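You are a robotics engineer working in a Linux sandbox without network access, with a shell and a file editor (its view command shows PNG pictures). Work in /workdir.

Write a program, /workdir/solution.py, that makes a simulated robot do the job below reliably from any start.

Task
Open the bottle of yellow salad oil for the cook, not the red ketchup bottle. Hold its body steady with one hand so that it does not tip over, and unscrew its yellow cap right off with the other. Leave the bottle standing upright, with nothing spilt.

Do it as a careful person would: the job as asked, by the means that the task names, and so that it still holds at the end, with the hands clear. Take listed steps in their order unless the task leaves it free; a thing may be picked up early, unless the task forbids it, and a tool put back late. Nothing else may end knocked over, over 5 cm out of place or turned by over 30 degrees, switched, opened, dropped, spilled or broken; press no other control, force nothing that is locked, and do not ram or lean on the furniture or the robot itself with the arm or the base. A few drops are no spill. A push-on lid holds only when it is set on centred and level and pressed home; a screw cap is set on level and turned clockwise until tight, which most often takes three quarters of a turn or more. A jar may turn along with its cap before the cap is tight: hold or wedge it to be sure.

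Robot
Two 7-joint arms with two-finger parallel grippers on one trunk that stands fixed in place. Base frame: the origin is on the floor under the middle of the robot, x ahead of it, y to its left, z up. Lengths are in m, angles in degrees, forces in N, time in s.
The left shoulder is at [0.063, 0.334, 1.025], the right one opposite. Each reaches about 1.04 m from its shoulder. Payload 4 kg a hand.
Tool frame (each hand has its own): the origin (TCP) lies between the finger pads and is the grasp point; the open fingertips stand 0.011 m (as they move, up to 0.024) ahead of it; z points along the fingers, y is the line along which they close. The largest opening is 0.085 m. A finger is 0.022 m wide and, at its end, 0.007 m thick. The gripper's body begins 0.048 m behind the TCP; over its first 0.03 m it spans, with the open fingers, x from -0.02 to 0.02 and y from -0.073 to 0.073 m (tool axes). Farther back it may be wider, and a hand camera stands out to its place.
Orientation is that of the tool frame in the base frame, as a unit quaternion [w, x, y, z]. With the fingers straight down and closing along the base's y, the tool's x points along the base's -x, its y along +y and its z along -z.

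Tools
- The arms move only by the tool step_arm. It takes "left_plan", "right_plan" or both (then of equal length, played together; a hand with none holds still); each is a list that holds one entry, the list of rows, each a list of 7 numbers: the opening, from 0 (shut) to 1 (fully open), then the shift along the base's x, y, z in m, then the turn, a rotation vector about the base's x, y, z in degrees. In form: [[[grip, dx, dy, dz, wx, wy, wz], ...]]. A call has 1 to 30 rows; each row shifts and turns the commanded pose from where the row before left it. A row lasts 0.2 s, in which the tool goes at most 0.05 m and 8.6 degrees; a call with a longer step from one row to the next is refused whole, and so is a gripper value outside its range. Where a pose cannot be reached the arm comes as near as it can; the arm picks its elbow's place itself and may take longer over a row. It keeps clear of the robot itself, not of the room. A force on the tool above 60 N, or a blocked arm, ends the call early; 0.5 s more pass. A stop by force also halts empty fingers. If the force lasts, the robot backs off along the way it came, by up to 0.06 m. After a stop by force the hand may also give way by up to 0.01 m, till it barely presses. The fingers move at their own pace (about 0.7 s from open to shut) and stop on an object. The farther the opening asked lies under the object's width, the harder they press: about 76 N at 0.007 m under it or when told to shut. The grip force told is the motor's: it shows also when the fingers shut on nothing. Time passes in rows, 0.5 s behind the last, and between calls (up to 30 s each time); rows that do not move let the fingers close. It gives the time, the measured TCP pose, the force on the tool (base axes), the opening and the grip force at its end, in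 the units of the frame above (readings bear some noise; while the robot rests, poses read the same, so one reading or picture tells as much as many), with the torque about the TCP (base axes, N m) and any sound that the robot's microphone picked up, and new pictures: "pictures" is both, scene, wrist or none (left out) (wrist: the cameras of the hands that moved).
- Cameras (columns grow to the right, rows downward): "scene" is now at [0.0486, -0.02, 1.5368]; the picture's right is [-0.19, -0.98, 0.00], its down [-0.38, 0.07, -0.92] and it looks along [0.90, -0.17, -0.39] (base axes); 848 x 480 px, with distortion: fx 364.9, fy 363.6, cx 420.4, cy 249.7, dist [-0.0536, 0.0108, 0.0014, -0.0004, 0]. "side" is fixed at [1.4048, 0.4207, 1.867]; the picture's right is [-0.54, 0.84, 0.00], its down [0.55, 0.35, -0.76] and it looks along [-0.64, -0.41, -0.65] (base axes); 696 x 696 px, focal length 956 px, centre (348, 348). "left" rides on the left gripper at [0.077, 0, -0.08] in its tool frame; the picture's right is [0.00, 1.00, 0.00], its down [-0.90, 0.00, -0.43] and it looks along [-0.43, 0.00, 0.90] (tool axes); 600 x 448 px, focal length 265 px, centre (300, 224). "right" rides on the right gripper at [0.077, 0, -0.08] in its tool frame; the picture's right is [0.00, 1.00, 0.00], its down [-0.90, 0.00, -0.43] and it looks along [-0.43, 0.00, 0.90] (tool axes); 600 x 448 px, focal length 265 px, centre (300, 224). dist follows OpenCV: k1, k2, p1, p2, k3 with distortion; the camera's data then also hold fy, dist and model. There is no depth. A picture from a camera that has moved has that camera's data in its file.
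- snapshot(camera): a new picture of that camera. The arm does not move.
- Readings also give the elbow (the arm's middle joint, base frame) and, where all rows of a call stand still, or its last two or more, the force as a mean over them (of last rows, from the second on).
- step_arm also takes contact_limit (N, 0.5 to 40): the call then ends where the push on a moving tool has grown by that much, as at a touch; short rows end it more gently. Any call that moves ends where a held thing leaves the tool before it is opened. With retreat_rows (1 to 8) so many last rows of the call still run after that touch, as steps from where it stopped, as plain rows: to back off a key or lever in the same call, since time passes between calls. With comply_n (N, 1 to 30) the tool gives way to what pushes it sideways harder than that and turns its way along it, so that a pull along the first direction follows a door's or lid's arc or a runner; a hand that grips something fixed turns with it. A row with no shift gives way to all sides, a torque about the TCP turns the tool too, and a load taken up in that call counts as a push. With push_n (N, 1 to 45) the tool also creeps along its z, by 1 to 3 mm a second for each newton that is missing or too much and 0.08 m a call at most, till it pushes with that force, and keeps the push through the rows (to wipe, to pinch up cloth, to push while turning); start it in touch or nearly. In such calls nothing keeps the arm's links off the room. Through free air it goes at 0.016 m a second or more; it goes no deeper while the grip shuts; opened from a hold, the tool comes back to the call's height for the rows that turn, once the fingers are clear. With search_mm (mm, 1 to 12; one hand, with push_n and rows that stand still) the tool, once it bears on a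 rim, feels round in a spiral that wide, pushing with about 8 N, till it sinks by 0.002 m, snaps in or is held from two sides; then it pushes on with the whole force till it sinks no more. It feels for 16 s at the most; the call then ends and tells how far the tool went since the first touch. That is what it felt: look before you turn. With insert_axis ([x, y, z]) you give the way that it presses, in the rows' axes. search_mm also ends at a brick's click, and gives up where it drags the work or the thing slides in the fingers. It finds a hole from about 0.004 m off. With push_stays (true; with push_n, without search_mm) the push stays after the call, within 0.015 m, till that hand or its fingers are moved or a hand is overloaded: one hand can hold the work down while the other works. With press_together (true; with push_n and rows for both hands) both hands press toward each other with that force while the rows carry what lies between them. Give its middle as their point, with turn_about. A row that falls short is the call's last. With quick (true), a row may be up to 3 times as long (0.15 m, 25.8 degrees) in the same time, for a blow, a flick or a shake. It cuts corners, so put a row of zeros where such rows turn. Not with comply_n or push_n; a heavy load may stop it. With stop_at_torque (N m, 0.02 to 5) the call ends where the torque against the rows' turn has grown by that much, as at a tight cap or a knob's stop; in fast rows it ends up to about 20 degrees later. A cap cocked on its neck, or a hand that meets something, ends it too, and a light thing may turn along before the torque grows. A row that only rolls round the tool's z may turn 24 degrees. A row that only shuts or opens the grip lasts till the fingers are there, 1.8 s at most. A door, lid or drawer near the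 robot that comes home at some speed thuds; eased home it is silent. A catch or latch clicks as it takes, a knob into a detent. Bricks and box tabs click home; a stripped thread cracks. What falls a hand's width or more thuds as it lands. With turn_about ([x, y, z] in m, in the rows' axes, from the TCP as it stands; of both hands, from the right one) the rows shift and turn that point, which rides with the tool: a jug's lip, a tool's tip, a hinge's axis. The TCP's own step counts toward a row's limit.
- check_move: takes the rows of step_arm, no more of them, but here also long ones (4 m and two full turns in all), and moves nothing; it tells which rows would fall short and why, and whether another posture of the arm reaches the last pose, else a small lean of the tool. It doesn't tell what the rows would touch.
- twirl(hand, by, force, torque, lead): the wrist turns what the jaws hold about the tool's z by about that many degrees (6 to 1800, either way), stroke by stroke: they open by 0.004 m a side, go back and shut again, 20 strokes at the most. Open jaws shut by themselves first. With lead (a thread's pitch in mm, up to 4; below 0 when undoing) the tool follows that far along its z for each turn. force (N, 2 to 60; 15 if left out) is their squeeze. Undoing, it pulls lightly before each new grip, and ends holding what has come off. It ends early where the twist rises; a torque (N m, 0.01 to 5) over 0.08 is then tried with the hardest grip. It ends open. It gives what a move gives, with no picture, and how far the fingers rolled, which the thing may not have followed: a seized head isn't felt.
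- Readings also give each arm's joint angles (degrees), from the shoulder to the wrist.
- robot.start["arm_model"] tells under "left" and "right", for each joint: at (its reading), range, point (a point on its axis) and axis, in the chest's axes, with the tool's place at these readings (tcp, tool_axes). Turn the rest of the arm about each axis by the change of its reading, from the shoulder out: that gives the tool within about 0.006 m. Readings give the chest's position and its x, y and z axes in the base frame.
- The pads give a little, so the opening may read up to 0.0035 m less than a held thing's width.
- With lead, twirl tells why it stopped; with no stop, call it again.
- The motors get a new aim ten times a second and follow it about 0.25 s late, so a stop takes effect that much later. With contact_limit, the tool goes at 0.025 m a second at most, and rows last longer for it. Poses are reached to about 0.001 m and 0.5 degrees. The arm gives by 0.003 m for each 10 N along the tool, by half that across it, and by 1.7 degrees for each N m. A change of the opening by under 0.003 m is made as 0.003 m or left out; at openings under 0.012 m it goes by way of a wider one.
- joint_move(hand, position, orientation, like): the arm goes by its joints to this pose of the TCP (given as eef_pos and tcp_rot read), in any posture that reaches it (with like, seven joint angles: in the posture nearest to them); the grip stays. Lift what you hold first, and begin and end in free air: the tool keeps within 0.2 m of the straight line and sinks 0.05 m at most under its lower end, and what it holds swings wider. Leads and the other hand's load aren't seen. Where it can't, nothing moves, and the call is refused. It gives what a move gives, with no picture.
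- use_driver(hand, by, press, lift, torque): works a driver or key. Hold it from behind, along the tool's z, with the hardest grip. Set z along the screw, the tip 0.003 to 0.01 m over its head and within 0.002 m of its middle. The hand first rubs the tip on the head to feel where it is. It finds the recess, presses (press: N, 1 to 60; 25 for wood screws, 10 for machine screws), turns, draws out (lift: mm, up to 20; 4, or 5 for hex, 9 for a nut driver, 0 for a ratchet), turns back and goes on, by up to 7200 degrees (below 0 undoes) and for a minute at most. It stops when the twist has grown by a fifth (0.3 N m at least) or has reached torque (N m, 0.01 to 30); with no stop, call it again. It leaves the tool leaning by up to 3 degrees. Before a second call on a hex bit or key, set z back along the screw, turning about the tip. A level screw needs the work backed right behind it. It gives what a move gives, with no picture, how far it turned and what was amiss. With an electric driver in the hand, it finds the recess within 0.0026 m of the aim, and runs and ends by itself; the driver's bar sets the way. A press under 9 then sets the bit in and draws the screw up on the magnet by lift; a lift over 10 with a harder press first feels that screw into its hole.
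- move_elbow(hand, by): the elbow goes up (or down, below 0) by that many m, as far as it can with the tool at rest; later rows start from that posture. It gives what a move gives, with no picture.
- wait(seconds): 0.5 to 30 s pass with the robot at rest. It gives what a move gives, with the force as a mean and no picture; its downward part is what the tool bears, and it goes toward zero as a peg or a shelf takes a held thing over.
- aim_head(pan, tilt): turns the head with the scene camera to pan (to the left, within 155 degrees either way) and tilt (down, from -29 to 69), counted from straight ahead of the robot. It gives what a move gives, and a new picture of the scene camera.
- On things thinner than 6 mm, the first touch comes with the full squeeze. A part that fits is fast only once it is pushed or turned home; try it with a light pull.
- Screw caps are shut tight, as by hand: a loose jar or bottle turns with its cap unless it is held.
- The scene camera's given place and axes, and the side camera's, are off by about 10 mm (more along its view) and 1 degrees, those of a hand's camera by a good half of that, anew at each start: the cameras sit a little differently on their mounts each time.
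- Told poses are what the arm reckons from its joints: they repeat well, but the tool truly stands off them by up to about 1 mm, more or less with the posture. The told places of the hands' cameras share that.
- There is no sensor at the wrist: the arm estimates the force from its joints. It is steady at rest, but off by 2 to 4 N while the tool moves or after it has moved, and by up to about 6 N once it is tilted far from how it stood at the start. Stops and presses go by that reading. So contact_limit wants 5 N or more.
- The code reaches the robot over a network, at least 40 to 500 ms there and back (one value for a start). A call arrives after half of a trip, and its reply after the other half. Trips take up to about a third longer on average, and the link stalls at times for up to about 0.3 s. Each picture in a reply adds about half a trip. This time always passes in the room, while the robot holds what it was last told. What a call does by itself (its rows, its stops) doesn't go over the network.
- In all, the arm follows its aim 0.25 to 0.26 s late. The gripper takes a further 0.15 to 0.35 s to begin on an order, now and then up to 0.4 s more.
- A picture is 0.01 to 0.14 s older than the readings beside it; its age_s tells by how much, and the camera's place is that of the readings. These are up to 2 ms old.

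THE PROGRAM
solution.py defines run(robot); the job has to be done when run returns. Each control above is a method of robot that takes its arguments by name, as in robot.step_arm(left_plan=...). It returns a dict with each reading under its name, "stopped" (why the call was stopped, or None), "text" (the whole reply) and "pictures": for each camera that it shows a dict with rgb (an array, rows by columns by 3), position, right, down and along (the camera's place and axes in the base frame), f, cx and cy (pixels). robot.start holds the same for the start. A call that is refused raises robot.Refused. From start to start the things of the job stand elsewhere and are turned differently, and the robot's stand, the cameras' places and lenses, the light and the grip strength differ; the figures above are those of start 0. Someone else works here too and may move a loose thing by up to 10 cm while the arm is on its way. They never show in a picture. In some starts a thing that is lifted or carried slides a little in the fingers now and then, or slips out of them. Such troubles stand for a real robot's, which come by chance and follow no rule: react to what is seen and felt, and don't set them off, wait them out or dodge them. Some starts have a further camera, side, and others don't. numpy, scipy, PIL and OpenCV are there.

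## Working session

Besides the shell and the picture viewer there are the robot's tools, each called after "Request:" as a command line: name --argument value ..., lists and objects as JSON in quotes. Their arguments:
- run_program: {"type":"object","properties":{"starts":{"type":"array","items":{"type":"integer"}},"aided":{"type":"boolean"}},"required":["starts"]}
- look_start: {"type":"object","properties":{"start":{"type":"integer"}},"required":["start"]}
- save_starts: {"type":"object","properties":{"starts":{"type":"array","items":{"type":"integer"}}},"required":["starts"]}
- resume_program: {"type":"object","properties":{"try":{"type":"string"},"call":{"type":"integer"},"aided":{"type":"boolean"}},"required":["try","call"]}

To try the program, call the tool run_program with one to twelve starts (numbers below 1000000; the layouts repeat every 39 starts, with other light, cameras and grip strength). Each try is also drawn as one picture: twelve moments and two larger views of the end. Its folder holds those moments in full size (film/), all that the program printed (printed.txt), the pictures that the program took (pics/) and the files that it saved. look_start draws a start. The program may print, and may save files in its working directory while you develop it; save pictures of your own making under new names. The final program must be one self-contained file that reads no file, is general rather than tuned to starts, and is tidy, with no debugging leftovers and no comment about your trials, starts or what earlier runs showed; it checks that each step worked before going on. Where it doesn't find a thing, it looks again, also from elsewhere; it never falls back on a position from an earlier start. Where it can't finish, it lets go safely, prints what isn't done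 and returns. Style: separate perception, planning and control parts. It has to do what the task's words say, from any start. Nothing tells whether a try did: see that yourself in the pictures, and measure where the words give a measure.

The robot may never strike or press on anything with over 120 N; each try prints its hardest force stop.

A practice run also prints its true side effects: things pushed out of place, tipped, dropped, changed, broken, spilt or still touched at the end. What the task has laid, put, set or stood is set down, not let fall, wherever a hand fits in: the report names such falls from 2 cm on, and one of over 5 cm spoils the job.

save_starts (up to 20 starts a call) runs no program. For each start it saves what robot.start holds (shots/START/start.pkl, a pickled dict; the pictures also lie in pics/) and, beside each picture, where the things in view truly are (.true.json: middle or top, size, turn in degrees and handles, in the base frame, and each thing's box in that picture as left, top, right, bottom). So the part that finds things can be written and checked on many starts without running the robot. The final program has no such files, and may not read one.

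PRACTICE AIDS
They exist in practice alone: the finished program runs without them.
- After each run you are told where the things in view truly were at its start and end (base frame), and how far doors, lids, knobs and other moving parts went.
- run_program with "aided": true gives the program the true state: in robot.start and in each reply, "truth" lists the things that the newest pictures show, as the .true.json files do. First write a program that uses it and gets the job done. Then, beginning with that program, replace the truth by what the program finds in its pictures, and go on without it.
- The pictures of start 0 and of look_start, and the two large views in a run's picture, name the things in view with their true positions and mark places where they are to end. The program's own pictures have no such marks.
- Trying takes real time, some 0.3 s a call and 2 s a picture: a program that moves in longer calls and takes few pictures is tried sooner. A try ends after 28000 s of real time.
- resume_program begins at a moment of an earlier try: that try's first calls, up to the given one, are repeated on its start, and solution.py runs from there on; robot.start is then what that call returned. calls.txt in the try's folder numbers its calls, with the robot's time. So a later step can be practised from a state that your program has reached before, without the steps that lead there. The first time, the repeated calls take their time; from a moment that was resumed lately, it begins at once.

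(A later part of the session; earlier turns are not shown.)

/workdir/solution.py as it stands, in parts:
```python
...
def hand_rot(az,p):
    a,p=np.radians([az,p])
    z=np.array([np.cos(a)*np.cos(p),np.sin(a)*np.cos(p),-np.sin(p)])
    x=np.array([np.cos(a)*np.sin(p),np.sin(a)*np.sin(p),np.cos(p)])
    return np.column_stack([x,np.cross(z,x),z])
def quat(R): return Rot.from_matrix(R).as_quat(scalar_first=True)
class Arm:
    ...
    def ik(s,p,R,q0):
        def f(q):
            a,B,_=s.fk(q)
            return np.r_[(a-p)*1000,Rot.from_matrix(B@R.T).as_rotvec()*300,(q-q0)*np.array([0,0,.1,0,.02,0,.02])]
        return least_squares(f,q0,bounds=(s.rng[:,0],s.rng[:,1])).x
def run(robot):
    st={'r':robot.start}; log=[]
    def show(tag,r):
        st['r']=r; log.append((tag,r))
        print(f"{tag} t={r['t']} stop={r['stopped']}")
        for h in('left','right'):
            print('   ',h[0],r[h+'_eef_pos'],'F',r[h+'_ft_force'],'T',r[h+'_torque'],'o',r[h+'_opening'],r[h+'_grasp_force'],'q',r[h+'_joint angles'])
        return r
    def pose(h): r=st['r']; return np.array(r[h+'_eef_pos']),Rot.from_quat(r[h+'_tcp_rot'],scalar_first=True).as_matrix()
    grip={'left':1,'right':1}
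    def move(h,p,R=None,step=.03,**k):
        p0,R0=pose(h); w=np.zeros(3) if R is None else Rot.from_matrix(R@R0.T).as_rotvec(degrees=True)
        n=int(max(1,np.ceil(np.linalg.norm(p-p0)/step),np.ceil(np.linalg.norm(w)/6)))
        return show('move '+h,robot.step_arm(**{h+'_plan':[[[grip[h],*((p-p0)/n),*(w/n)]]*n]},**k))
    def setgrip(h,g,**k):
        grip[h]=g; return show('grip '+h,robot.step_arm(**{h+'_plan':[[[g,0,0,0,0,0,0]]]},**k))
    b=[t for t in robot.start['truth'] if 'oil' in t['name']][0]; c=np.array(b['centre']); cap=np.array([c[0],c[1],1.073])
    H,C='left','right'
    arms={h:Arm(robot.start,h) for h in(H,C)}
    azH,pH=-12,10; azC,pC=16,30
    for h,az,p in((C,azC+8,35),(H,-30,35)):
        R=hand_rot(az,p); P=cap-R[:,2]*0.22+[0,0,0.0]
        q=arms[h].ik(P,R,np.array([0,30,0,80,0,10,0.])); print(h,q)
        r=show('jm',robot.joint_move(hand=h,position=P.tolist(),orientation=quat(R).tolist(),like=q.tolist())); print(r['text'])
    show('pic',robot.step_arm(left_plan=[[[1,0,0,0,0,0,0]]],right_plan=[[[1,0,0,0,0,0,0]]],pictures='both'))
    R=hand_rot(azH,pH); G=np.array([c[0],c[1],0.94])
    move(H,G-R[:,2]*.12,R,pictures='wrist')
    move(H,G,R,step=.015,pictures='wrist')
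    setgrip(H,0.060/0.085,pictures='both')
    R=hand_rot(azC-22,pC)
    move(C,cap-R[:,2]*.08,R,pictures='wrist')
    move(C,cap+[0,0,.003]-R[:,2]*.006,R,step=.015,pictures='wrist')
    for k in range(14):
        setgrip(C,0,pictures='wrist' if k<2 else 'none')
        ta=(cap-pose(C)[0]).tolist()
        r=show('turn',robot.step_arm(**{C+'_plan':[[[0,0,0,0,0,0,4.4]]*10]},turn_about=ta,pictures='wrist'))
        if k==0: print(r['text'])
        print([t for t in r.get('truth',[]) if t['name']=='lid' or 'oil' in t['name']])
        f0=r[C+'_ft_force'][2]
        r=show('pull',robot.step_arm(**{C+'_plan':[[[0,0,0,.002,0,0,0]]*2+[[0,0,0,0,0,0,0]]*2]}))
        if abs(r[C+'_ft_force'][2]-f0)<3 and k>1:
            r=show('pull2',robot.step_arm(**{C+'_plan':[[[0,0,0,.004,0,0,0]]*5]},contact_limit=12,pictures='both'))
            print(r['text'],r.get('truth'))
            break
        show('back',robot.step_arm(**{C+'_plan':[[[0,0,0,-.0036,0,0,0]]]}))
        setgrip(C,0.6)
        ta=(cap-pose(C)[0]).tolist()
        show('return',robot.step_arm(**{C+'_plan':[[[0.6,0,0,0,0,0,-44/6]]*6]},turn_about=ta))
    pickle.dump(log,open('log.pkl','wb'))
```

```bash
cd /workdir; ls runs runs/003_start0; grep -v "^left_\|^right_\|^chest\|^head\|^\[{" runs/003_start0/printed.txt | cut -c1-200 | head -120
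```

```text
runs:
003_start0

runs/003_start0:
calls.txt
film
film.png
log.pkl
pics
printed.txt
solution.py
right [  7.4968  23.8139  -1.4763  72.2908 -23.1026  32.0874  29.2012]
jm t=7.0 stop=None
    l [0.3673, 0.0816, 1.1893] F [0.4, -0.4, 0.2] T [-0.19, 0.05, 0.15] o 0.0853 0.0 q [38.3, 11.9, -0.6, 66.7, 0.1, 101.4, 141.2]
    r [0.7686, -0.1551, 1.199] F [2.0, 4.1, 0.4] T [-0.24, 0.06, -0.15] o 0.0853 0.0 q [7.5, 23.8, -1.5, 72.3, -22.9, 31.9, 29.2]
t: 7.0
left [ 20.8221  31.5315  -0.8441  59.7132 -11.735   34.6624  14.9216]
jm t=14.2 stop=None
    l [0.7771, 0.0081, 1.1993] F [-1.7, 0.7, -1.3] T [-0.37, -0.37, -0.11] o 0.0853 0.1 q [21.5, 31.7, 0.4, 59.2, -12.4, 35.4, 15.2]
    r [0.7685, -0.1552, 1.199] F [2.5, 4.1, 1.5] T [-0.31, 0.21, -0.17] o 0.0853 0.1 q [7.5, 23.8, -1.5, 72.4, -22.9, 31.9, 29.2]
t: 14.2
pic t=15.1 stop=None
    l [0.7773, 0.0082, 1.1991] F [-1.4, 0.9, -1.3] T [-0.4, -0.34, -0.14] o 0.0853 0.1 q [21.5, 31.7, 0.4, 59.2, -12.4, 35.3, 15.2]
    r [0.7685, -0.1552, 1.199] F [2.6, 4.2, 1.5] T [-0.31, 0.23, -0.18] o 0.0853 0.0 q [7.5, 23.8, -1.5, 72.4, -22.9, 31.9, 29.2]
move left t=17.9 stop=None
    l [0.8168, -0.0575, 0.9609] F [-2.2, 1.1, -1.2] T [0.07, -0.23, -0.28] o 0.0853 0.1 q [47.0, 58.8, 22.0, 82.2, -31.7, -36.1, 2.8]
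    r [0.7685, -0.1552, 1.1991] F [2.8, 4.6, 1.6] T [-0.26, 0.26, -0.26] o 0.0853 0.0 q [7.5, 23.8, -1.5, 72.4, -22.8, 31.9, 29.2]
move left t=20.6 stop=None
    l [0.9335, -0.0816, 0.9402] F [-1.4, 1.2, -1.9] T [0.08, -0.4, -0.19] o 0.0853 0.0 q [41.3, 74.2, 29.9, 48.9, -46.9, -17.4, 13.3]
    r [0.7685, -0.1552, 1.1991] F [2.7, 4.4, 1.4] T [-0.21, 0.23, -0.21] o 0.0853 0.1 q [7.5, 23.8, -1.5, 72.4, -22.8, 31.9, 29.2]
grip left t=22.2 stop=None
    l [0.9332, -0.082, 0.9397] F [-1.7, 1.8, -2.1] T [-0.04, -0.44, -0.32] o 0.0616 7.8 q [41.3, 74.2, 29.9, 48.9, -47.0, -17.4, 13.3]
    r [0.7685, -0.1552, 1.199] F [2.7, 4.5, 1.5] T [-0.24, 0.24, -0.22] o 0.0853 0.0 q [7.5, 23.8, -1.5, 72.4, -22.8, 31.9, 29.2]
move right t=24.3 stop=None
    l [0.9332, -0.082, 0.9397] F [-1.9, 1.6, -2.0] T [-0.06, -0.4, -0.29] o 0.0616 7.7 q [41.3, 74.2, 29.9, 48.8, -47.0, -17.4, 13.3]
    r [0.8636, -0.0744, 1.1142] F [0.5, 1.2, 1.8] T [0.13, 0.22, 0.14] o 0.0853 0.0 q [46.4, 49.5, 47.1, 56.2, -7.5, 29.6, -31.4]
move right t=26.2 stop=None
    l [0.9332, -0.082, 0.9397] F [-2.1, 2.0, -2.1] T [-0.03, -0.45, -0.32] o 0.0616 7.3 q [41.3, 74.2, 29.8, 48.9, -46.9, -17.4, 13.2]
    r [0.9277, -0.082, 1.0777] F [2.5, 1.7, 0.1] T [0.02, -0.01, -0.09] o 0.0853 0.0 q [37.1, 59.0, 43.8, 39.8, -9.6, 34.2, -31.2]
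grip right t=28.2 stop=None
    l [0.9332, -0.0821, 0.9397] F [-1.8, 1.8, -2.2] T [0.02, -0.39, -0.33] o 0.0616 7.1 q [41.3, 74.2, 29.8, 48.9, -46.8, -17.4, 13.2]
    r [0.928, -0.0815, 1.0784] F [1.9, 1.5, -0.2] T [-0.02, -0.1, 0.0] o 0.0332 75.6 q [37.0, 59.0, 43.7, 39.7, -9.6, 34.2, -31.1]
turn t=31.4 stop=None
    l [0.9327, -0.08, 0.9403] F [0.4, -0.6, -3.0] T [0.16, -0.69, 0.08] o 0.0616 15.6 q [42.5, 74.5, 32.5, 48.7, -52.1, -16.3, 15.8]
    r [0.9282, -0.0837, 1.0789] F [2.1, 4.8, 1.6] T [0.1, 0.56, -0.3] o 0.0332 75.8 q [0.4, 57.5, -23.8, 39.0, -16.1, 33.5, 42.4]
t: 31.4
right joints allow a turn about the tool's z of: [230.0, -150.0]
pull t=33.0 stop=None
    l [0.9326, -0.0801, 0.9403] F [0.3, -0.7, -3.1] T [0.18, -0.69, 0.08] o 0.0616 15.7 q [42.5, 74.4, 32.6, 48.7, -52.2, -16.2, 15.8]
    r [0.9283, -0.084, 1.0789] F [2.4, 4.9, -0.6] T [0.09, 0.53, -0.29] o 0.0332 75.4 q [0.4, 57.6, -23.8, 38.7, -16.0, 33.8, 42.3]
back t=33.8 stop=None
    l [0.9327, -0.0801, 0.9403] F [0.3, -0.4, -3.1] T [0.13, -0.68, 0.04] o 0.0616 15.2 q [42.4, 74.4, 32.4, 48.7, -51.9, -16.2, 15.7]
    r [0.9286, -0.0837, 1.0789] F [1.5, 4.2, 1.7] T [0.06, 0.62, -0.26] o 0.0332 75.8 q [0.5, 57.6, -23.7, 38.6, -16.0, 33.8, 42.2]
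grip right t=35.1 stop=None
    l [0.9334, -0.0811, 0.9403] F [-2.2, 2.3, -2.6] T [-0.13, -0.48, -0.27] o 0.0616 15.9 q [41.5, 74.1, 30.3, 48.8, -48.0, -16.9, 13.8]
    r [0.9293, -0.0862, 1.0792] F [3.9, 2.3, 1.5] T [-0.12, 0.41, 0.18] o 0.0516 0.0 q [-0.3, 58.1, -24.9, 38.1, -16.2, 34.3, 44.1]
return t=37.2 stop=None
    l [0.9334, -0.0816, 0.9401] F [-2.4, 1.5, -2.1] T [-0.16, -0.5, -0.28] o 0.0616 14.8 q [41.5, 74.2, 30.3, 48.7, -47.9, -17.0, 13.7]
    r [0.9271, -0.0815, 1.0787] F [3.1, 0.1, 0.0] T [0.02, 0.25, -0.27] o 0.0516 0.0 q [38.3, 59.5, 48.2, 40.6, -15.9, 33.9, -27.9]
grip right t=39.2 stop=None
    l [0.9334, -0.0818, 0.9401] F [-1.6, 0.6, -2.9] T [-0.07, -0.47, -0.19] o 0.0616 16.1 q [41.6, 74.2, 30.5, 48.7, -48.4, -16.8, 13.9]
    r [0.927, -0.0811, 1.0789] F [3.5, -0.5, -0.2] T [0.2, 0.15, -0.26] o 0.0327 72.8 q [38.3, 59.6, 48.2, 40.4, -15.8, 34.2, -28.0]
turn t=41.9 stop=None
    l [0.9327, -0.0814, 0.9397] F [-1.2, -0.6, -1.5] T [0.0, -0.22, 0.02] o 0.0621 14.0 q [42.1, 74.4, 31.6, 48.7, -50.3, -16.7, 14.9]
    r [0.9271, -0.0854, 1.0789] F [0.4, 5.1, 1.5] T [-0.04, 0.34, -0.3] o 0.0327 72.8 q [1.3, 57.0, -18.9, 39.1, -23.9, 34.7, 46.8]
pull t=43.4 stop=None
    l [0.9329, -0.0812, 0.9398] F [-0.9, -0.9, -1.7] T [0.0, -0.18, -0.02] o 0.0621 13.7 q [42.0, 74.3, 31.5, 48.7, -50.1, -16.5, 14.8]
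    r [0.9279, -0.0852, 1.079] F [0.6, 5.5, -1.1] T [0.0, 0.32, -0.28] o 0.0327 72.9 q [1.4, 57.2, -18.8, 38.5, -23.8, 35.2, 46.6]
back t=44.3 stop=None
    l [0.9328, -0.0812, 0.9397] F [-0.7, -0.8, -1.6] T [0.07, -0.32, -0.02] o 0.0621 13.9 q [41.9, 74.4, 31.3, 48.8, -49.6, -16.9, 14.6]
    r [0.9271, -0.0853, 1.079] F [1.6, 5.6, 1.3] T [0.01, 0.3, -0.17] o 0.0327 73.0 q [1.2, 57.0, -19.1, 39.1, -23.9, 34.6, 47.0]
grip right t=45.5 stop=None
    l [0.9336, -0.081, 0.94] F [-2.4, 1.8, -1.6] T [-0.05, -0.29, -0.31] o 0.0621 13.6 q [41.4, 74.2, 30.3, 48.8, -47.7, -17.1, 13.6]
    r [0.9281, -0.0868, 1.0789] F [2.4, 4.5, 2.0] T [-0.21, 0.27, -0.15] o 0.0516 0.1 q [1.1, 57.3, -19.2, 38.4, -23.7, 35.2, 47.7]
return t=47.6 stop=None
    l [0.9333, -0.0817, 0.9397] F [-2.2, 1.6, -1.7] T [-0.06, -0.32, -0.29] o 0.0621 13.9 q [41.5, 74.3, 30.3, 48.7, -47.8, -17.2, 13.7]
    r [0.9254, -0.0815, 1.081] F [2.5, 1.5, 2.1] T [-0.04, 0.39, -0.04] o 0.0516 0.0 q [39.8, 60.4, 54.0, 41.0, -23.4, 34.8, -24.6]
grip right t=49.1 stop=None
    l [0.9334, -0.0819, 0.9397] F [-1.8, 1.2, -1.4] T [-0.03, -0.16, -0.31] o 0.0621 13.5 q [41.5, 74.3, 30.4, 48.7, -48.0, -17.0, 13.8]
    r [0.926, -0.0814, 1.0793] F [1.5, 1.3, 1.5] T [-0.04, 0.11, -0.03] o 0.0332 75.8 q [39.8, 60.6, 54.0, 40.9, -23.4, 34.7, -24.6]
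turn t=50.4 stop=stopped in row 4 (left hand): the held thing left the tool; the commanded pose is now the measured one
    l [0.9328, -0.0812, 0.94] F [-1.1, -0.9, -2.1] T [0.21, -0.25, 0.17] o 0.0613 8.2 q [42.2, 74.5, 31.9, 48.7, -50.8, -16.6, 15.2]
    r [0.926, -0.0829, 1.0792] F [1.1, 4.7, 2.0] T [0.16, 0.1, -0.58] o 0.0332 75.9 q [29.8, 52.2, 29.8, 50.4, -27.8, 22.2, 4.9]
pull t=52.0 stop=None
    l [0.9329, -0.0813, 0.9411] F [-1.3, 0.4, 0.2] T [0.09, -0.34, -0.15] o 0.0613 8.1 q [42.4, 74.4, 32.3, 48.6, -51.6, -16.4, 15.6]
    r [0.9263, -0.0833, 1.0806] F [2.2, 4.1, -3.8] T [0.09, 0.14, -0.25] o 0.0332 76.0 q [29.8, 52.3, 29.9, 50.0, -27.7, 22.7, 4.6]
back t=52.8 stop=None
    l [0.9327, -0.0808, 0.9401] F [-1.5, 0.9, -0.2] T [0.08, -0.36, -0.18] o 0.0613 7.6 q [42.3, 74.5, 32.2, 48.6, -51.5, -16.4, 15.5]
    r [0.9264, -0.0829, 1.0793] F [1.4, 3.7, 1.5] T [0.08, 0.17, -0.36] o 0.0332 76.4 q [29.7, 52.3, 29.8, 50.0, -27.7, 22.5, 4.7]
grip right t=54.3 stop=None
    l [0.9326, -0.0808, 0.94] F [-2.1, 2.5, -1.0] T [0.04, -0.45, -0.22] o 0.0613 7.1 q [42.2, 74.5, 31.9, 48.7, -50.9, -16.7, 15.2]
    r [0.9259, -0.0827, 1.08] F [2.4, 3.0, -0.2] T [0.1, -0.04, -0.18] o 0.0508 0.0 q [29.8, 52.2, 29.8, 50.2, -27.7, 22.5, 4.7]
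return t=56.5 stop=None
    l [0.9324, -0.0812, 0.9396] F [-3.0, 1.4, -2.3] T [0.0, -0.41, -0.25] o 0.0613 6.9 q [42.2, 74.5, 31.9, 48.7, -50.8, -16.6, 15.1]
    r [0.9263, -0.0801, 1.0789] F [1.3, -1.0, 1.7] T [0.23, 0.21, 0.14] o 0.0508 0.0 q [31.0, 72.4, 79.9, 2.3, -33.6, 66.9, -52.1]
grip right t=58.0 stop=None
    l [0.9325, -0.0813, 0.9397] F [-2.2, 0.3, -3.2] T [0.06, -0.41, -0.27] o 0.0613 7.6 q [42.3, 74.5, 32.0, 48.7, -51.0, -16.6, 15.3]
    r [0.9259, -0.0795, 1.0797] F [1.2, -0.2, 1.5] T [0.21, 0.09, 0.17] o 0.0332 75.7 q [31.4, 72.2, 79.7, 3.2, -33.5, 66.6, -51.9]
turn t=60.9 stop=None
    l [0.932, -0.0811, 0.9405] F [-0.6, -1.4, -3.1] T [0.1, -0.47, 0.21] o 0.0621 14.1 q [42.9, 74.7, 33.3, 48.6, -53.8, -16.4, 16.6]
    r [0.925, -0.0828, 1.0797] F [1.3, 6.7, 3.2] T [-0.09, 0.58, -0.71] o 0.0332 75.3 q [20.4, 51.1, 20.0, 50.4, -52.4, 26.6, 42.2]
pull t=62.5 stop=None
    l [0.9322, -0.0811, 0.9406] F [0.0, -2.1, -3.1] T [0.12, -0.42, 0.22] o 0.0621 14.4 q [42.9, 74.7, 33.3, 48.6, -53.9, -16.3, 16.7]
    r [0.9252, -0.0829, 1.0797] F [1.8, 6.7, 1.0] T [-0.07, 0.52, -0.7] o 0.0332 75.8 q [20.4, 51.1, 20.0, 50.2, -52.3, 26.9, 42.0]
pull2 t=64.1 stop=None
    l [0.9321, -0.0823, 0.9474] F [-2.1, -2.1, 2.1] T [-0.06, -0.25, 0.05] o 0.0621 14.8 q [42.8, 74.2, 33.1, 48.6, -53.4, -16.3, 16.4]
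    r [0.9259, -0.0833, 1.0867] F [4.3, 7.4, -7.7] T [0.08, 0.05, -0.58] o 0.0332 75.1 q [20.5, 51.3, 21.2, 48.4, -51.1, 29.0, 39.8]
t: 64.1
right joints allow a turn about the tool's z of: [220.0, -190.0]
```

View /workdir/runs/003_start0/film.png

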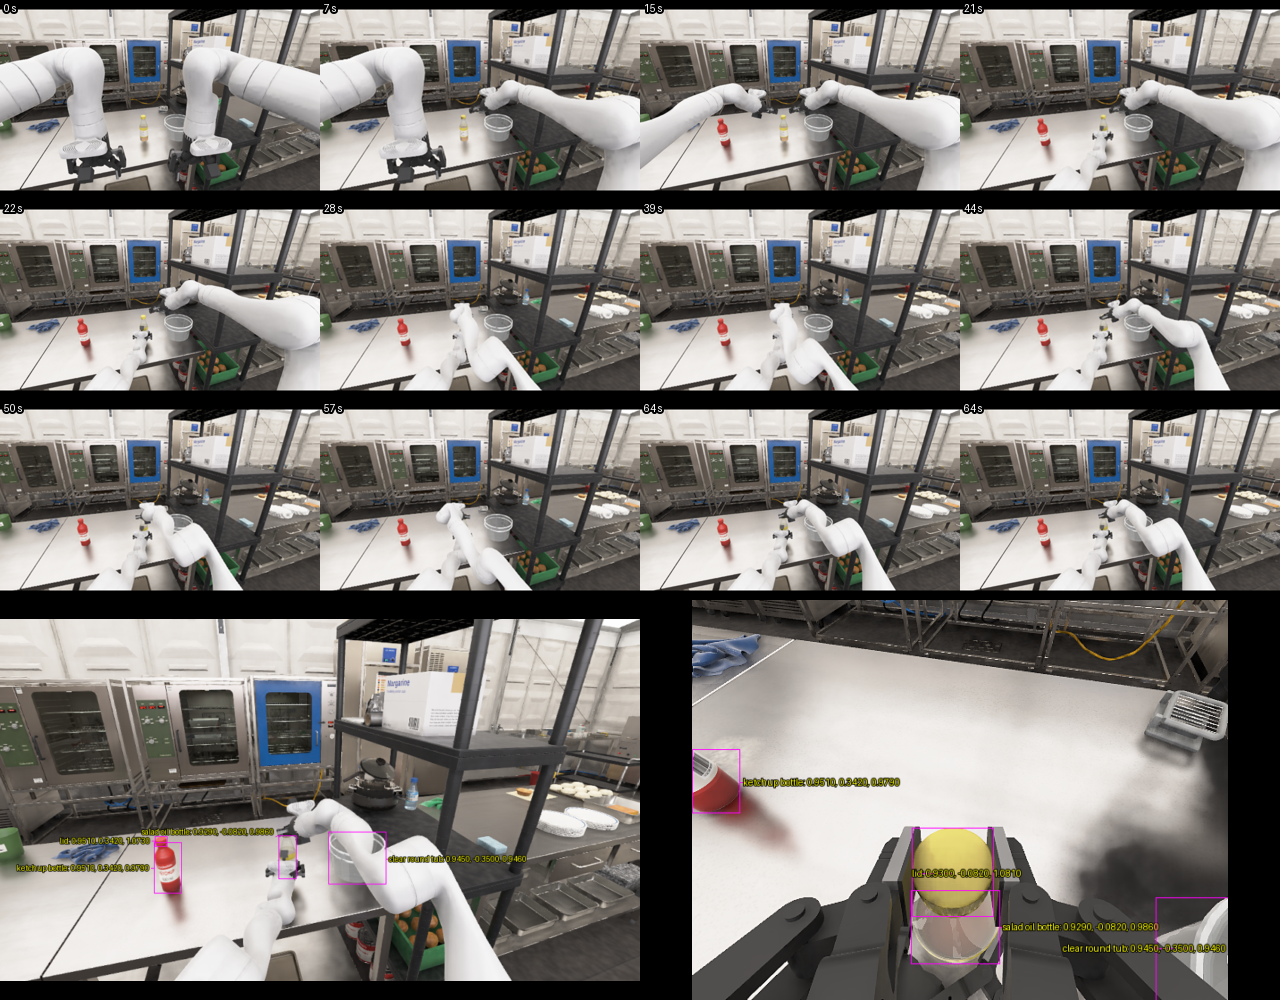

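```bash
cd /workdir; python3 - <<'E'
s=open('solution.py').read()
s=s[:s.index("def run(robot)")]+'''def run(robot):
    st={'r':robot.start}; log=[]; cmd={}
    def meas(h): r=st['r']; return np.array(r[h+'_eef_pos']),Rot.from_quat(r[h+'_tcp_rot'],scalar_first=True).as_matrix()
    def show(tag,r):
        st['r']=r; log.append((tag,r))
        print(f"{tag} t={r['t']} stop={r['stopped']}",[(t['name'][:3],t['centre'],t['yaw'],t['tilt']) for t in r.get('truth',[]) if (t['name']=='lid' or 'oil' in t['name']) and abs(t['centre'][1]-c[1])<.1] if r['pictures'] else '')
        for h in('left','right'):
            print('   ',h[0],r[h+'_eef_pos'],'F',r[h+'_ft_force'],'T',r[h+'_torque'],'o',r[h+'_opening'],r[h+'_grasp_force'],'q',r[h+'_joint angles'] if tag in('turn','return','jm','move') else '')
            if r['stopped']: cmd[h]=meas(h)
        for l in r['text'].split('\\n'):
            if not l.startswith(('left_','right_','chest','head','t:','right joints','left joints')): print('    >>',l)
        return r
    grip={'left':1,'right':1}
    def path(tag,h,poses,**k):
        rows=[]
        for p,R in poses:
            p0,R0=cmd[h]; rows.append([grip[h],*(p-p0),*Rot.from_matrix(R@R0.T).as_rotvec(degrees=True)]); cmd[h]=(p,R)
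        return show(tag,robot.step_arm(**{h+'_plan':[rows]},**k))
    def move(h,p,R=None,step=.03,still=0,**k):
        p0,R0=cmd[h]; w=np.zeros(3) if R is None else Rot.from_matrix(R@R0.T).as_rotvec(degrees=True)
        n=int(max(1,np.ceil(np.linalg.norm(p-p0)/step),np.ceil(np.linalg.norm(w)/6)))
        return path('move',h,[(p0+(p-p0)*u,Rot.from_rotvec(w*u,degrees=True).as_matrix()@R0) for u in list(np.arange(1,n+1)/n)+[1]*still],**k)
    def setgrip(h,g,**k):
        grip[h]=g; return path('grip',h,[cmd[h]],**k)
    b=[t for t in robot.start['truth'] if 'oil' in t['name']][0]; c=np.array(b['centre']); cap=np.array([c[0],c[1],1.073])
    H,C='left','right'
    arms={h:Arm(robot.start,h) for h in(H,C)}
    azH,pH=-12,10; azC,pC=16,30
    for h,az,p in((C,azC+8,25),(H,-30,25)):
        R=hand_rot(az,p); P=cap-R[:,2]*0.25+[0,0,0.0]
        q=arms[h].ik(P,R,np.array([0,30,0,80,0,10,0.])); print(h,q)
        r=show('jm',robot.joint_move(hand=h,position=P.tolist(),orientation=quat(R).tolist(),like=q.tolist())); cmd[h]=(P,R)
    show('pic',robot.step_arm(left_plan=[[[1,0,0,0,0,0,0]]],right_plan=[[[1,0,0,0,0,0,0]]],pictures='both'))
    R=hand_rot(azH,pH); G=np.array([c[0],c[1],0.94])
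    move(H,G-R[:,2]*.12,R,pictures='wrist')
    move(H,G,R,step=.015,pictures='wrist')
    setgrip(H,0,pictures='both')
    def at(az):
        R=hand_rot(az,pC); return cap+[0,0,.002]-R[:,2]*.006,R
    P,R=at(azC-22)
    move(C,P-R[:,2]*.08,R,pictures='wrist')
    move(C,P,R,step=.015,pictures='wrist')
    for k in range(20):
        setgrip(C,0,pictures='wrist' if k<2 else 'none')
        r=path('turn',C,[at(a) for a in np.linspace(azC-22,azC+22,11)[1:]],pictures='wrist')
        P,R=cmd[C]; z0=meas(C)[0][2]; zh=meas(H)[0][2]
        r=move(C,P+[0,0,.008],step=.004,still=2)
        print('RISE',meas(C)[0][2]-z0,meas(H)[0][2]-zh)
        if meas(C)[0][2]-z0-(meas(H)[0][2]-zh)>.005:
            r=move(C,P+[0,0,.03],step=.006,pictures='both')
            break
        move(C,P)
        setgrip(C,0.6)
        path('return',C,[at(a) for a in np.linspace(azC+22,azC-22,7)[1:]])
        cap[2]+=.0003
    R=hand_rot(azC,pC); P=cap+[-.03,-.12,.03]
    move(C,P,R,pictures='both')
    move(C,P-[0,0,.185],R,pictures='wrist')
    move(C,P-[0,0,.225],R,step=.004,contact_limit=6,pictures='wrist')
    setgrip(C,.7,pictures='wrist')
    move(C,cmd[C][0]+[0,0,.08]-R[:,2]*.05,pictures='wrist')
    setgrip(H,1)
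    move(H,cmd[H][0]-cmd[H][1][:,2]*.12,step=.015,pictures='both')
    pickle.dump(log,open('log.pkl','wb'))
'''
open('solution.py','w').write(s)
E
```

```text
(no output)
```

Request:
run_program --starts '[0]' --aided true

```text
start 0: the program ran to its end; ended at 109 s after 55 calls; force stops 0; side effects: none; picture: runs/004_start0/film.png
truly, at the start (base frame, m): salad oil bottle middle [0.933, -0.082, 0.979], turned 0.0 degrees
truly, at the end (base frame, m): salad oil bottle middle [0.934, -0.083, 0.979], turned 2.0 degrees; lid middle [0.91, -0.201, 0.888], turned -76.0 degrees; clear round tub middle [0.946, -0.352, 0.946], turned -84.0 degrees; ketchup bottle middle [0.951, 0.342, 0.979], turned -84.0 degrees; lid middle [0.951, 0.342, 1.073], turned -84.0 degrees
2 73.7 q [17.8, 58.2, 43.6, 34.9, -83.8, 54.0, 58.4]
move t=98.0 stop=None [('sal', [0.934, -0.083, 0.979], 2.0, 0)]
    l [0.9332, -0.0823, 0.9408] F [-2.2, 0.2, 0.8] T [0.03, -0.58, -0.08] o 0.0581 64.3 q [24.0, 74.4, -21.8, 47.3, -39.0, -33.8, 52.7]
    r [0.9026, -0.2024, 1.1051] F [1.6, 4.2, 0.1] T [-0.26, -0.3, -0.34] o 0.0332 73.8 q [26.8, 48.0, 49.7, 63.4, -84.9, 38.2, 60.9]
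move t=100.2 stop=None [('sal', [0.934, -0.083, 0.979], 2.0, 0)]
    l [0.9331, -0.0822, 0.9408] F [-2.6, 0.7, 1.2] T [0.03, -0.58, -0.13] o 0.0581 64.9 q [24.0, 74.4, -21.8, 47.3, -39.0, -33.8, 52.7]
    r [0.9033, -0.2029, 0.9217] F [2.2, 2.7, -0.6] T [0.15, -0.12, -0.1] o 0.0332 73.2 q [26.1, 59.9, 42.9, 75.5, -121.9, 33.7, 99.2]
move t=102.5 stop=stopped in row 8 (right hand): the force on the tool changed by as much as was asked; the commanded pose now lies on the row's line, as far along as the tool got [('sal', [0.934, -0.083, 0.979], 2.0, 0)]
    l [0.933, -0.0822, 0.9408] F [-1.9, 0.6, 0.3] T [0.03, -0.52, -0.08] o 0.0581 63.9 q [24.0, 74.3, -21.8, 47.3, -39.0, -33.8, 52.7]
    r [0.903, -0.2023, 0.9011] F [1.5, 3.7, 1.9] T [-0.29, 0.12, -0.32] o 0.0332 73.8 q [26.3, 62.0, 43.1, 75.9, -125.6, 34.5, 101.9]
    >> stopped in row 8 (right hand): the force on the tool changed by as much as was asked; the commanded pose now lies on the row's line, as far along as the tool got
grip t=103.8 stop=None [('sal', [0.934, -0.083, 0.979], 2.0, 0)]
    l [0.933, -0.0822, 0.9408] F [-1.9, 0.5, -1.1] T [-0.01, -0.52, -0.09] o 0.0581 64.0 q 
    r [0.9038, -0.2026, 0.901] F [1.1, 3.5, 1.5] T [-0.31, 0.07, -0.38] o 0.0597 0.0 q 
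move t=105.3 stop=None [('sal', [0.934, -0.083, 0.979], 2.0, 0)]
    l [0.9331, -0.0823, 0.9408] F [-1.7, 0.1, -1.8] T [-0.04, -0.5, -0.09] o 0.0581 64.4 q [24.0, 74.3, -21.8, 47.3, -39.0, -33.8, 52.7]
    r [0.8611, -0.2147, 1.0047] F [1.7, 2.3, 0.3] T [-0.02, 0.12, -0.29] o 0.0597 0.0 q [28.1, 48.2, 44.1, 82.8, -110.8, 33.8, 94.0]
grip t=106.7 stop=None 
    l [0.933, -0.0823, 0.9407] F [-2.0, 0.1, -2.0] T [-0.01, -0.39, -0.11] o 0.0853 0.1 q 
    r [0.8616, -0.2143, 1.0049] F [1.7, 2.3, 0.0] T [-0.07, 0.11, -0.29] o 0.0597 0.1 q 
move t=108.9 stop=None [('sal', [0.934, -0.083, 0.979], 2.0, 0)]
    l [0.8165, -0.0585, 0.9615] F [-1.2, 0.0, -1.7] T [0.19, -0.24, -0.12] o 0.0853 0.1 q [22.0, 60.7, -24.7, 80.7, -31.8, -52.3, 39.9]
    r [0.8616, -0.2143, 1.0049] F [1.7, 2.2, -0.1] T [-0.08, 0.14, -0.28] o 0.0597 0.0 q [28.2, 48.2, 44.1, 82.7, -110.8, 33.8, 94.0]
```

```bash
cd /workdir; cp solution.py exp2.py; grep -A2 "^turn\|^RISE\|^jm" runs/004_start0/printed.txt | grep -v "^--" | awk '/^RISE/{print; getline; getline; next} {print}' | cut -c1-190 | head -70; ls runs/004_start0/pics | grep png | tr '\n' ' '
```

```text
jm t=5.0 stop=None 
    l [0.3673, 0.0816, 1.1893] F [0.3, -0.5, 0.5] T [-0.17, -0.02, 0.06] o 0.0853 0.0 q [38.3, 11.9, -0.6, 66.7, 0.1, 101.4, 141.2]
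    r [0.7258, -0.1749, 1.1781] F [2.0, 3.4, 1.5] T [-0.26, 0.31, -0.36] o 0.0853 0.0 q [3.2, 16.8, -3.1, 95.5, -76.1, 16.4, 84.1]
jm t=10.6 stop=None 
    l [0.7367, 0.0321, 1.1784] F [-2.0, 1.5, -1.9] T [-0.33, -0.43, -0.1] o 0.0853 0.1 q [14.5, 23.4, -7.8, 85.9, -44.1, 9.1, 50.2]
    r [0.726, -0.1743, 1.1787] F [1.2, 4.0, 1.2] T [-0.27, 0.12, -0.39] o 0.0853 0.1 q [3.3, 16.8, -3.0, 95.4, -75.9, 16.4, 83.9]
turn t=28.0 stop=None [('sal', [0.934, -0.082, 0.979], 2.0, 0), ('lid', [0.934, -0.081, 1.074], 43.0, 0)]
    l [0.9329, -0.081, 0.9408] F [-3.5, 1.6, 1.7] T [0.03, -0.29, 0.04] o 0.0583 64.7 q [23.9, 74.3, -22.0, 47.4, -39.0, -34.0, 52.9]
    r [0.9288, -0.085, 1.0786] F [3.5, 3.9, 1.0] T [-0.16, 0.04, 0.12] o 0.0332 75.8 q [16.9, 57.7, 34.5, 40.1, -80.0, 48.8, 64.0]
RISE 0.00029999999999996696 0.000500000000000056
turn t=40.5 stop=None [('sal', [0.934, -0.082, 0.979], 2.0, 0), ('lid', [0.934, -0.082, 1.074], 87.0, 0)]
    l [0.9328, -0.0814, 0.9409] F [-2.0, 2.0, 1.7] T [-0.07, -0.33, -0.07] o 0.0583 64.5 q [23.9, 74.3, -22.0, 47.4, -39.0, -33.9, 52.8]
    r [0.9288, -0.0854, 1.0787] F [2.1, 2.2, 2.0] T [-0.26, 0.16, -0.03] o 0.0327 76.1 q [18.1, 58.6, 40.0, 39.1, -83.7, 51.3, 63.0]
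RISE 9.999999999998899e-05 0.000200000000000089
turn t=50.7 stop=None [('sal', [0.934, -0.082, 0.979], 2.0, 0), ('lid', [0.934, -0.082, 1.075], 131.0, 0)]
    l [0.9329, -0.0816, 0.9408] F [-2.4, 2.0, 1.5] T [-0.07, -0.33, -0.2] o 0.0583 64.2 q [23.9, 74.3, -21.9, 47.5, -38.9, -34.0, 52.7]
    r [0.929, -0.0855, 1.0792] F [1.8, 2.5, 1.0] T [-0.08, -0.15, -0.04] o 0.0332 76.0 q [18.3, 58.5, 40.2, 39.6, -84.1, 51.1, 63.4]
RISE 9.999999999998899e-05 9.999999999998899e-05
turn t=61.3 stop=None [('sal', [0.934, -0.082, 0.979], 2.0, 0), ('lid', [0.934, -0.082, 1.075], 175.0, 0)]
    l [0.9329, -0.0817, 0.9408] F [-2.7, 1.1, 2.1] T [0.08, -0.37, 0.06] o 0.0583 64.3 q [23.9, 74.3, -21.9, 47.4, -39.0, -33.9, 52.8]
    r [0.9289, -0.0856, 1.0788] F [4.1, 2.6, 2.0] T [-0.31, 0.3, 0.01] o 0.0332 75.4 q [18.5, 58.8, 41.3, 39.2, -84.7, 51.6, 63.0]
RISE 9.999999999998899e-05 9.999999999998899e-05
turn t=71.7 stop=None [('sal', [0.934, -0.082, 0.979], 2.0, 0), ('lid', [0.934, -0.082, 1.076], -142.0, 0)]
    l [0.9329, -0.0818, 0.9408] F [-2.7, 1.8, 2.1] T [0.03, -0.33, -0.04] o 0.0583 63.8 q [23.9, 74.3, -21.9, 47.4, -38.9, -33.9, 52.7]
    r [0.9288, -0.0858, 1.0792] F [2.6, 1.9, 0.0] T [-0.06, 0.2, -0.1] o 0.0332 76.0 q [18.7, 58.7, 41.6, 39.8, -85.4, 51.5, 63.7]
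RISE 0.00019999999999997797 9.999999999998899e-05
turn t=82.0 stop=None [('sal', [0.934, -0.082, 0.979], 2.0, 0), ('lid', [0.934, -0.082, 1.076], -98.0, 0)]
    l [0.9329, -0.0819, 0.9408] F [-3.0, 1.5, 2.5] T [0.03, -0.32, -0.07] o 0.0581 64.0 q [23.9, 74.3, -21.8, 47.4, -38.9, -33.9, 52.7]
    r [0.9288, -0.0857, 1.0802] F [2.4, 2.4, 2.2] T [-0.29, 0.39, 0.04] o 0.0332 75.8 q [18.5, 58.7, 41.7, 39.5, -85.5, 51.8, 63.4]
RISE 0.00019999999999997797 9.999999999998899e-05
turn t=92.9 stop=None [('sal', [0.934, -0.083, 0.979], 2.0, 0), ('lid', [0.934, -0.082, 1.077], -54.0, 1)]
    l [0.9329, -0.0821, 0.9408] F [-2.9, 0.5, 1.2] T [-0.1, -0.47, -0.09] o 0.0581 64.4 q [24.0, 74.3, -21.8, 47.4, -38.9, -33.8, 52.7]
    r [0.9289, -0.0857, 1.0808] F [3.8, 3.6, 2.3] T [-0.23, 0.29, -0.02] o 0.0332 73.1 q [18.7, 58.8, 42.4, 39.7, -86.6, 51.9, 64.0]
RISE 0.007600000000000051 0.0
000_left.png 000_right.png 000_scene.png 000_side.png 005_left.png 005_right.png 005_scene.png 006_left.png 007_left.png 009_left.png 009_scene.png 010_right.png 011_right.png 012_right.png 014_right.png 020_right.png 022_right.png 029_right.png 037_right.png 045_right.png 053_right.png 061_right.png 063_right.png 063_scene.png 064_right.png 064_scene.png 065_right.png 066_right.png 067_right.png 069_right.png 071_left.png 071_scene.png 
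```

View /workdir/runs/004_start0/film.png

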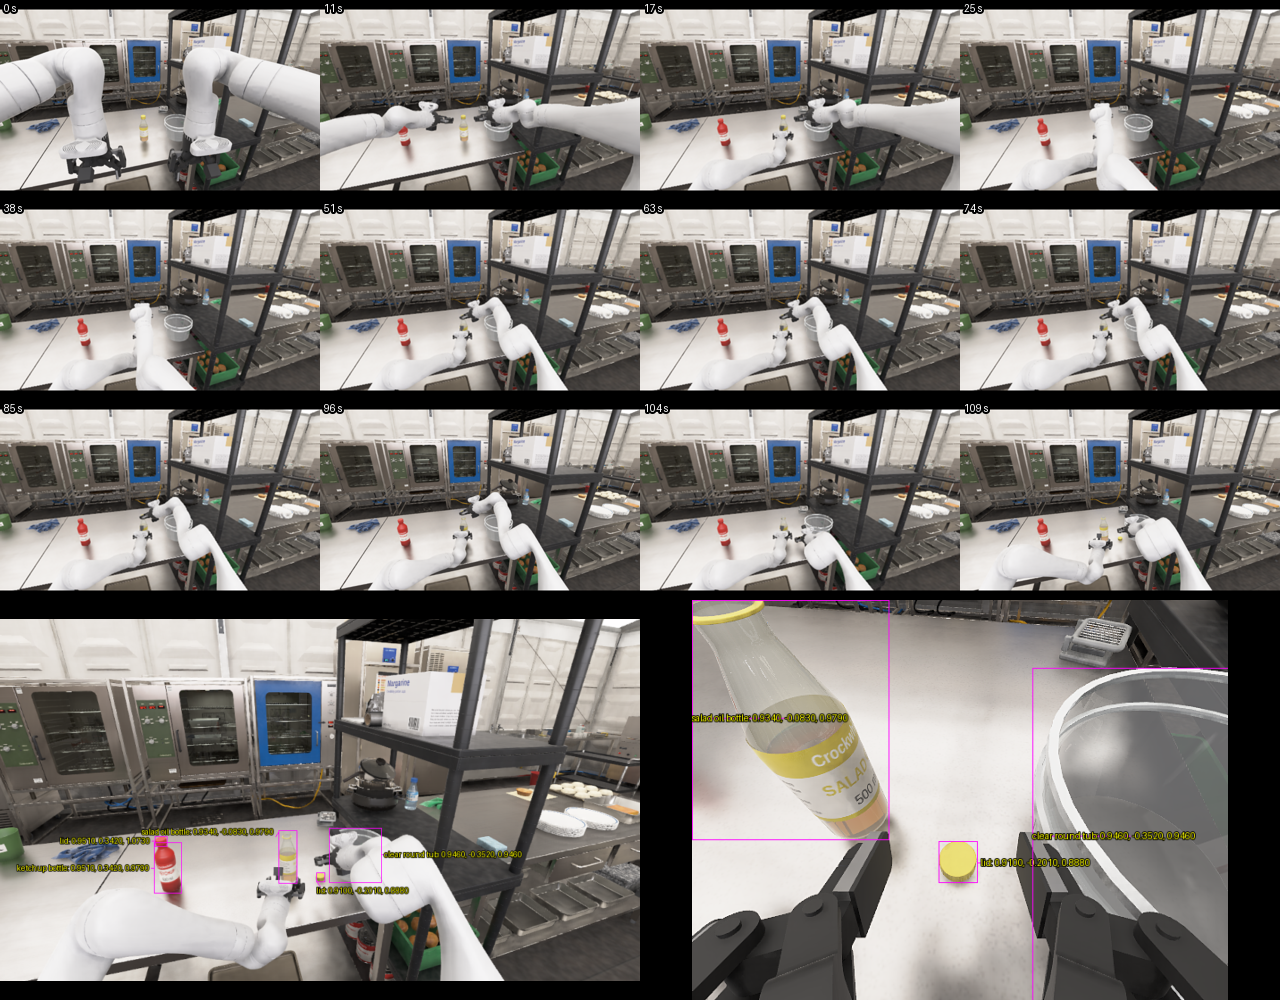

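```bash
cd /workdir; cat > predq.py <<'E'
import pickle,numpy as np,sys
from exp2 import *
start=pickle.load(open('shots/0/start.pkl','rb'))
arms={h:Arm(start,h) for h in('left','right')}
def jac(a,q):
    R=np.eye(3);t=np.zeros(3);P=[];A=[]
    for Ri,p,ax in zip(Rot.from_rotvec(a.ax*np.radians(q-a.at)[:,None]).as_matrix(),a.pt,a.ax):
        P.append(R@p+t);A.append(R@ax); t=t+R@(p-Ri@p); R=R@Ri
    tcp=R@a.tcp+t;P=np.array(P);A=np.array(A)
    return tcp,R@a.R,np.vstack([np.cross(A,tcp-P).T,A.T]),P
def follow(a,q,p1,R1,W,n=20):
    p0,R0,_,_=jac(a,q); w=Rot.from_matrix(R1@R0.T).as_rotvec()
    for u in np.arange(1,n+1)/n:
        p=p0+(p1-p0)*u;R=Rot.from_rotvec(w*u).as_matrix()@R0
        for _ in range(3):
            x,B,J,_=jac(a,q); e=np.r_[p-x,Rot.from_matrix(R@B.T).as_rotvec()]
            q=q+np.degrees(W*(J.T@np.linalg.solve((J*W)@J.T+1e-4*np.eye(6),e)))
    return q
for run in ('003','004'):
  log=pickle.load(open(f'runs/{run}_start0/log.pkl','rb')); n=0
  for (t0,r0),(t1,r1) in zip(log,log[1:]):
    if t1=='jm': continue
    for h in arms:
        q0=np.array(r0[h+'_joint angles']);q1=np.array(r1[h+'_joint angles'])
        if np.abs(q1-q0).max()>8:
            n+=1
            if run=='004' and 8<n<16: continue
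            p1,R1,_,P=jac(arms[h],q1)
            q=follow(arms[h],q0,p1,R1,np.ones(7))
            print(t1[:5],h[0],q1,'pred',q.round(0),'elb',np.round(r1[h+'_elbow'],2),'err',(jac(arms[h],q)[3][3]-P[3]).round(3))
E
python3 predq.py; head -1 runs/004_start0/printed.txt; grep "^left \[" runs/004_start0/printed.txt
```

```text
move  l [ 47.   58.8  22.   82.2 -31.7 -36.1   2.8] pred [ 47.  59.  22.  82. -32. -36.   3.] elb [0.31 0.07 1.24] err [0.001 0.001 0.   ]
move  l [ 41.3  74.2  29.9  48.9 -46.9 -17.4  13.3] pred [ 41.  74.  30.  49. -47. -17.  13.] elb [0.37 0.07 1.14] err [-0. -0. -0.]
move  r [ 46.4  49.5  47.1  56.2  -7.5  29.6 -31.4] pred [ 47.  50.  48.  56.  -8.  30. -31.] elb [ 0.29 -0.1   1.29] err [-0.     0.001 -0.001]
move  r [ 37.1  59.   43.8  39.8  -9.6  34.2 -31.2] pred [ 37.  59.  44.  40. -10.  34. -31.] elb [ 0.35 -0.12  1.24] err [-0.  0. -0.]
turn r [  0.4  57.5 -23.8  39.  -16.1  33.5  42.4] pred [  1.  57. -23.  39. -17.  34.  43.] elb [ 0.41 -0.33  1.25] err [-0.     0.001  0.001]
retur r [ 38.3  59.5  48.2  40.6 -15.9  33.9 -27.9] pred [ 37.  59.  43.  40.  -9.  33. -31.] elb [ 0.35 -0.11  1.23] err [ 0.002 -0.008  0.006]
turn r [  1.3  57.  -18.9  39.1 -23.9  34.7  46.8] pred [  1.  57. -18.  39. -24.  35.  47.] elb [ 0.41 -0.33  1.26] err [-0.     0.001  0.   ]
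retur r [ 39.8  60.4  54.   41.  -23.4  34.8 -24.6] pred [ 39.  59.  48.  41. -16.  34. -28.] elb [ 0.35 -0.1   1.23] err [ 0.001 -0.009  0.008]
turn r [ 29.8  52.2  29.8  50.4 -27.8  22.2   4.9] pred [ 30.  52.  30.  50. -28.  22.   5.] elb [ 0.35 -0.17  1.28] err [-0.  0. -0.]
retur r [ 31.   72.4  79.9   2.3 -33.6  66.9 -52.1] pred [ 32.  72.  66.   5. -19.  65. -52.] elb [ 0.41 -0.13  1.15] err [-0.004  0.004  0.004]
turn r [ 20.4  51.1  20.   50.4 -52.4  26.6  42.2] pred [ 21.  51.  23.  50. -55.  27.  44.] elb [ 0.37 -0.22  1.29] err [-0.001  0.005 -0.001]
move l [ 21.6  60.9 -25.3  80.4 -31.8 -52.3  40.3] pred [ 21.  61. -27.  80. -31. -53.  41.] elb [0.4  0.2  1.23] err [ 0.003  0.005 -0.002]
move l [ 23.9  74.3 -22.1  47.5 -39.1 -33.8  53. ] pred [ 24.  74. -22.  48. -39. -34.  53.] elb [0.43 0.17 1.14] err [-0. -0.  0.]
move r [ 54.6  59.8  80.4  57.1 -54.2  38.9  -5.9] pred [ 54.  57.  74.  57. -45.  36. -10.] elb [ 0.28 -0.04  1.23] err [-0.002 -0.011  0.017]
move r [ 43.1  66.9  77.9  40.6 -54.2  40.8 -13.2] pred [ 43.  67.  79.  41. -56.  41. -13.] elb [ 0.35 -0.07  1.18] err [ 0.     0.001 -0.002]
turn r [ 16.9  57.7  34.5  40.1 -80.   48.8  64. ] pred [ 17.  58.  34.  40. -80.  49.  64.] elb [ 0.4  -0.23  1.25] err [-0.    -0.001  0.   ]
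retur r [ 43.6  67.8  81.3  41.1 -58.2  41.6 -12. ] pred [ 43.  67.  79.  41. -55.  41. -13.] elb [ 0.35 -0.07  1.18] err [-0.001 -0.002  0.005]
turn r [ 18.1  58.6  40.   39.1 -83.7  51.3  63. ] pred [ 18.  59.  41.  39. -85.  52.  63.] elb [ 0.41 -0.22  1.24] err [ 0.     0.002 -0.001]
retur r [ 43.3  67.8  81.   40.4 -57.6  42.1 -12.5] pred [ 43.  68.  80.  40. -56.  42. -13.] elb [ 0.35 -0.07  1.18] err [-0.    -0.001  0.002]
retur r [ 43.1  67.8  82.   40.3 -59.3  42.6 -11.8] pred [ 43.  67.  81.  40. -58.  42. -12.] elb [ 0.35 -0.07  1.18] err [-0.    -0.001  0.003]
turn r [ 18.7  58.8  42.4  39.7 -86.6  51.9  64. ] pred [ 19.  59.  43.  40. -87.  52.  64.] elb [ 0.4  -0.22  1.24] err [ 0.  0. -0.]
move r [ 26.8  48.   49.7  63.4 -84.9  38.2  60.9] pred [ 26.  48.  49.  63. -84.  38.  61.] elb [ 0.35 -0.19  1.3 ] err [-0.    -0.002  0.001]
move r [  26.1   59.9   42.9   75.5 -121.9   33.7   99.2] pred [  26.   60.   42.   75. -122.   33.  100.] elb [ 0.39 -0.17  1.23] err [ 0.    -0.003  0.002]
move r [  28.1   48.2   44.1   82.8 -110.8   33.8   94. ] pred [  28.   48.   44.   83. -111.   34.   94.] elb [ 0.34 -0.19  1.3 ] err [ 0.     0.001 -0.   ]
move l [ 22.   60.7 -24.7  80.7 -31.8 -52.3  39.9] pred [ 22.  61. -25.  81. -32. -52.  40.] elb [0.4  0.2  1.23] err [ 0.001  0.001 -0.   ]
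right [  4.0683  16.7523  -2.1573  95.435  -75.8649  16.3997  83.636 ]
left [ 15.4362  23.3178  -6.5848  85.849  -45.3641   9.2421  50.9728]
```

```bash
cd /workdir; cat > mont.py <<'E'
import sys,cv2,numpy as np
out,cols,w=sys.argv[1],int(sys.argv[2]),int(sys.argv[3])
ims=[]
for f in sys.argv[4:]:
    im=cv2.imread(f); h=int(w*448/600); s=min(w/im.shape[1],h/im.shape[0])
    im=cv2.resize(im,None,fx=s,fy=s,interpolation=cv2.INTER_AREA); c=np.zeros((h,w,3),np.uint8); c[:im.shape[0],:im.shape[1]]=im[:h,:w]
    cv2.putText(c,f.replace('runs/','').replace('/pics','').replace('.png','')[-28:],(3,14),0,.45,(255,0,255),1); ims.append(c)
while len(ims)%cols: ims.append(ims[0]*0)
cv2.imwrite(out,np.vstack([np.hstack(ims[i:i+cols]) for i in range(0,len(ims),cols)]))
E
cd runs/004_start0/pics; python3 /workdir/mont.py /tmp/a.png 3 560 005_left.png 005_right.png 006_left.png 007_left.png 010_right.png 011_right.png 063_right.png 067_right.png 071_left.png
```

```text
(no output)
```

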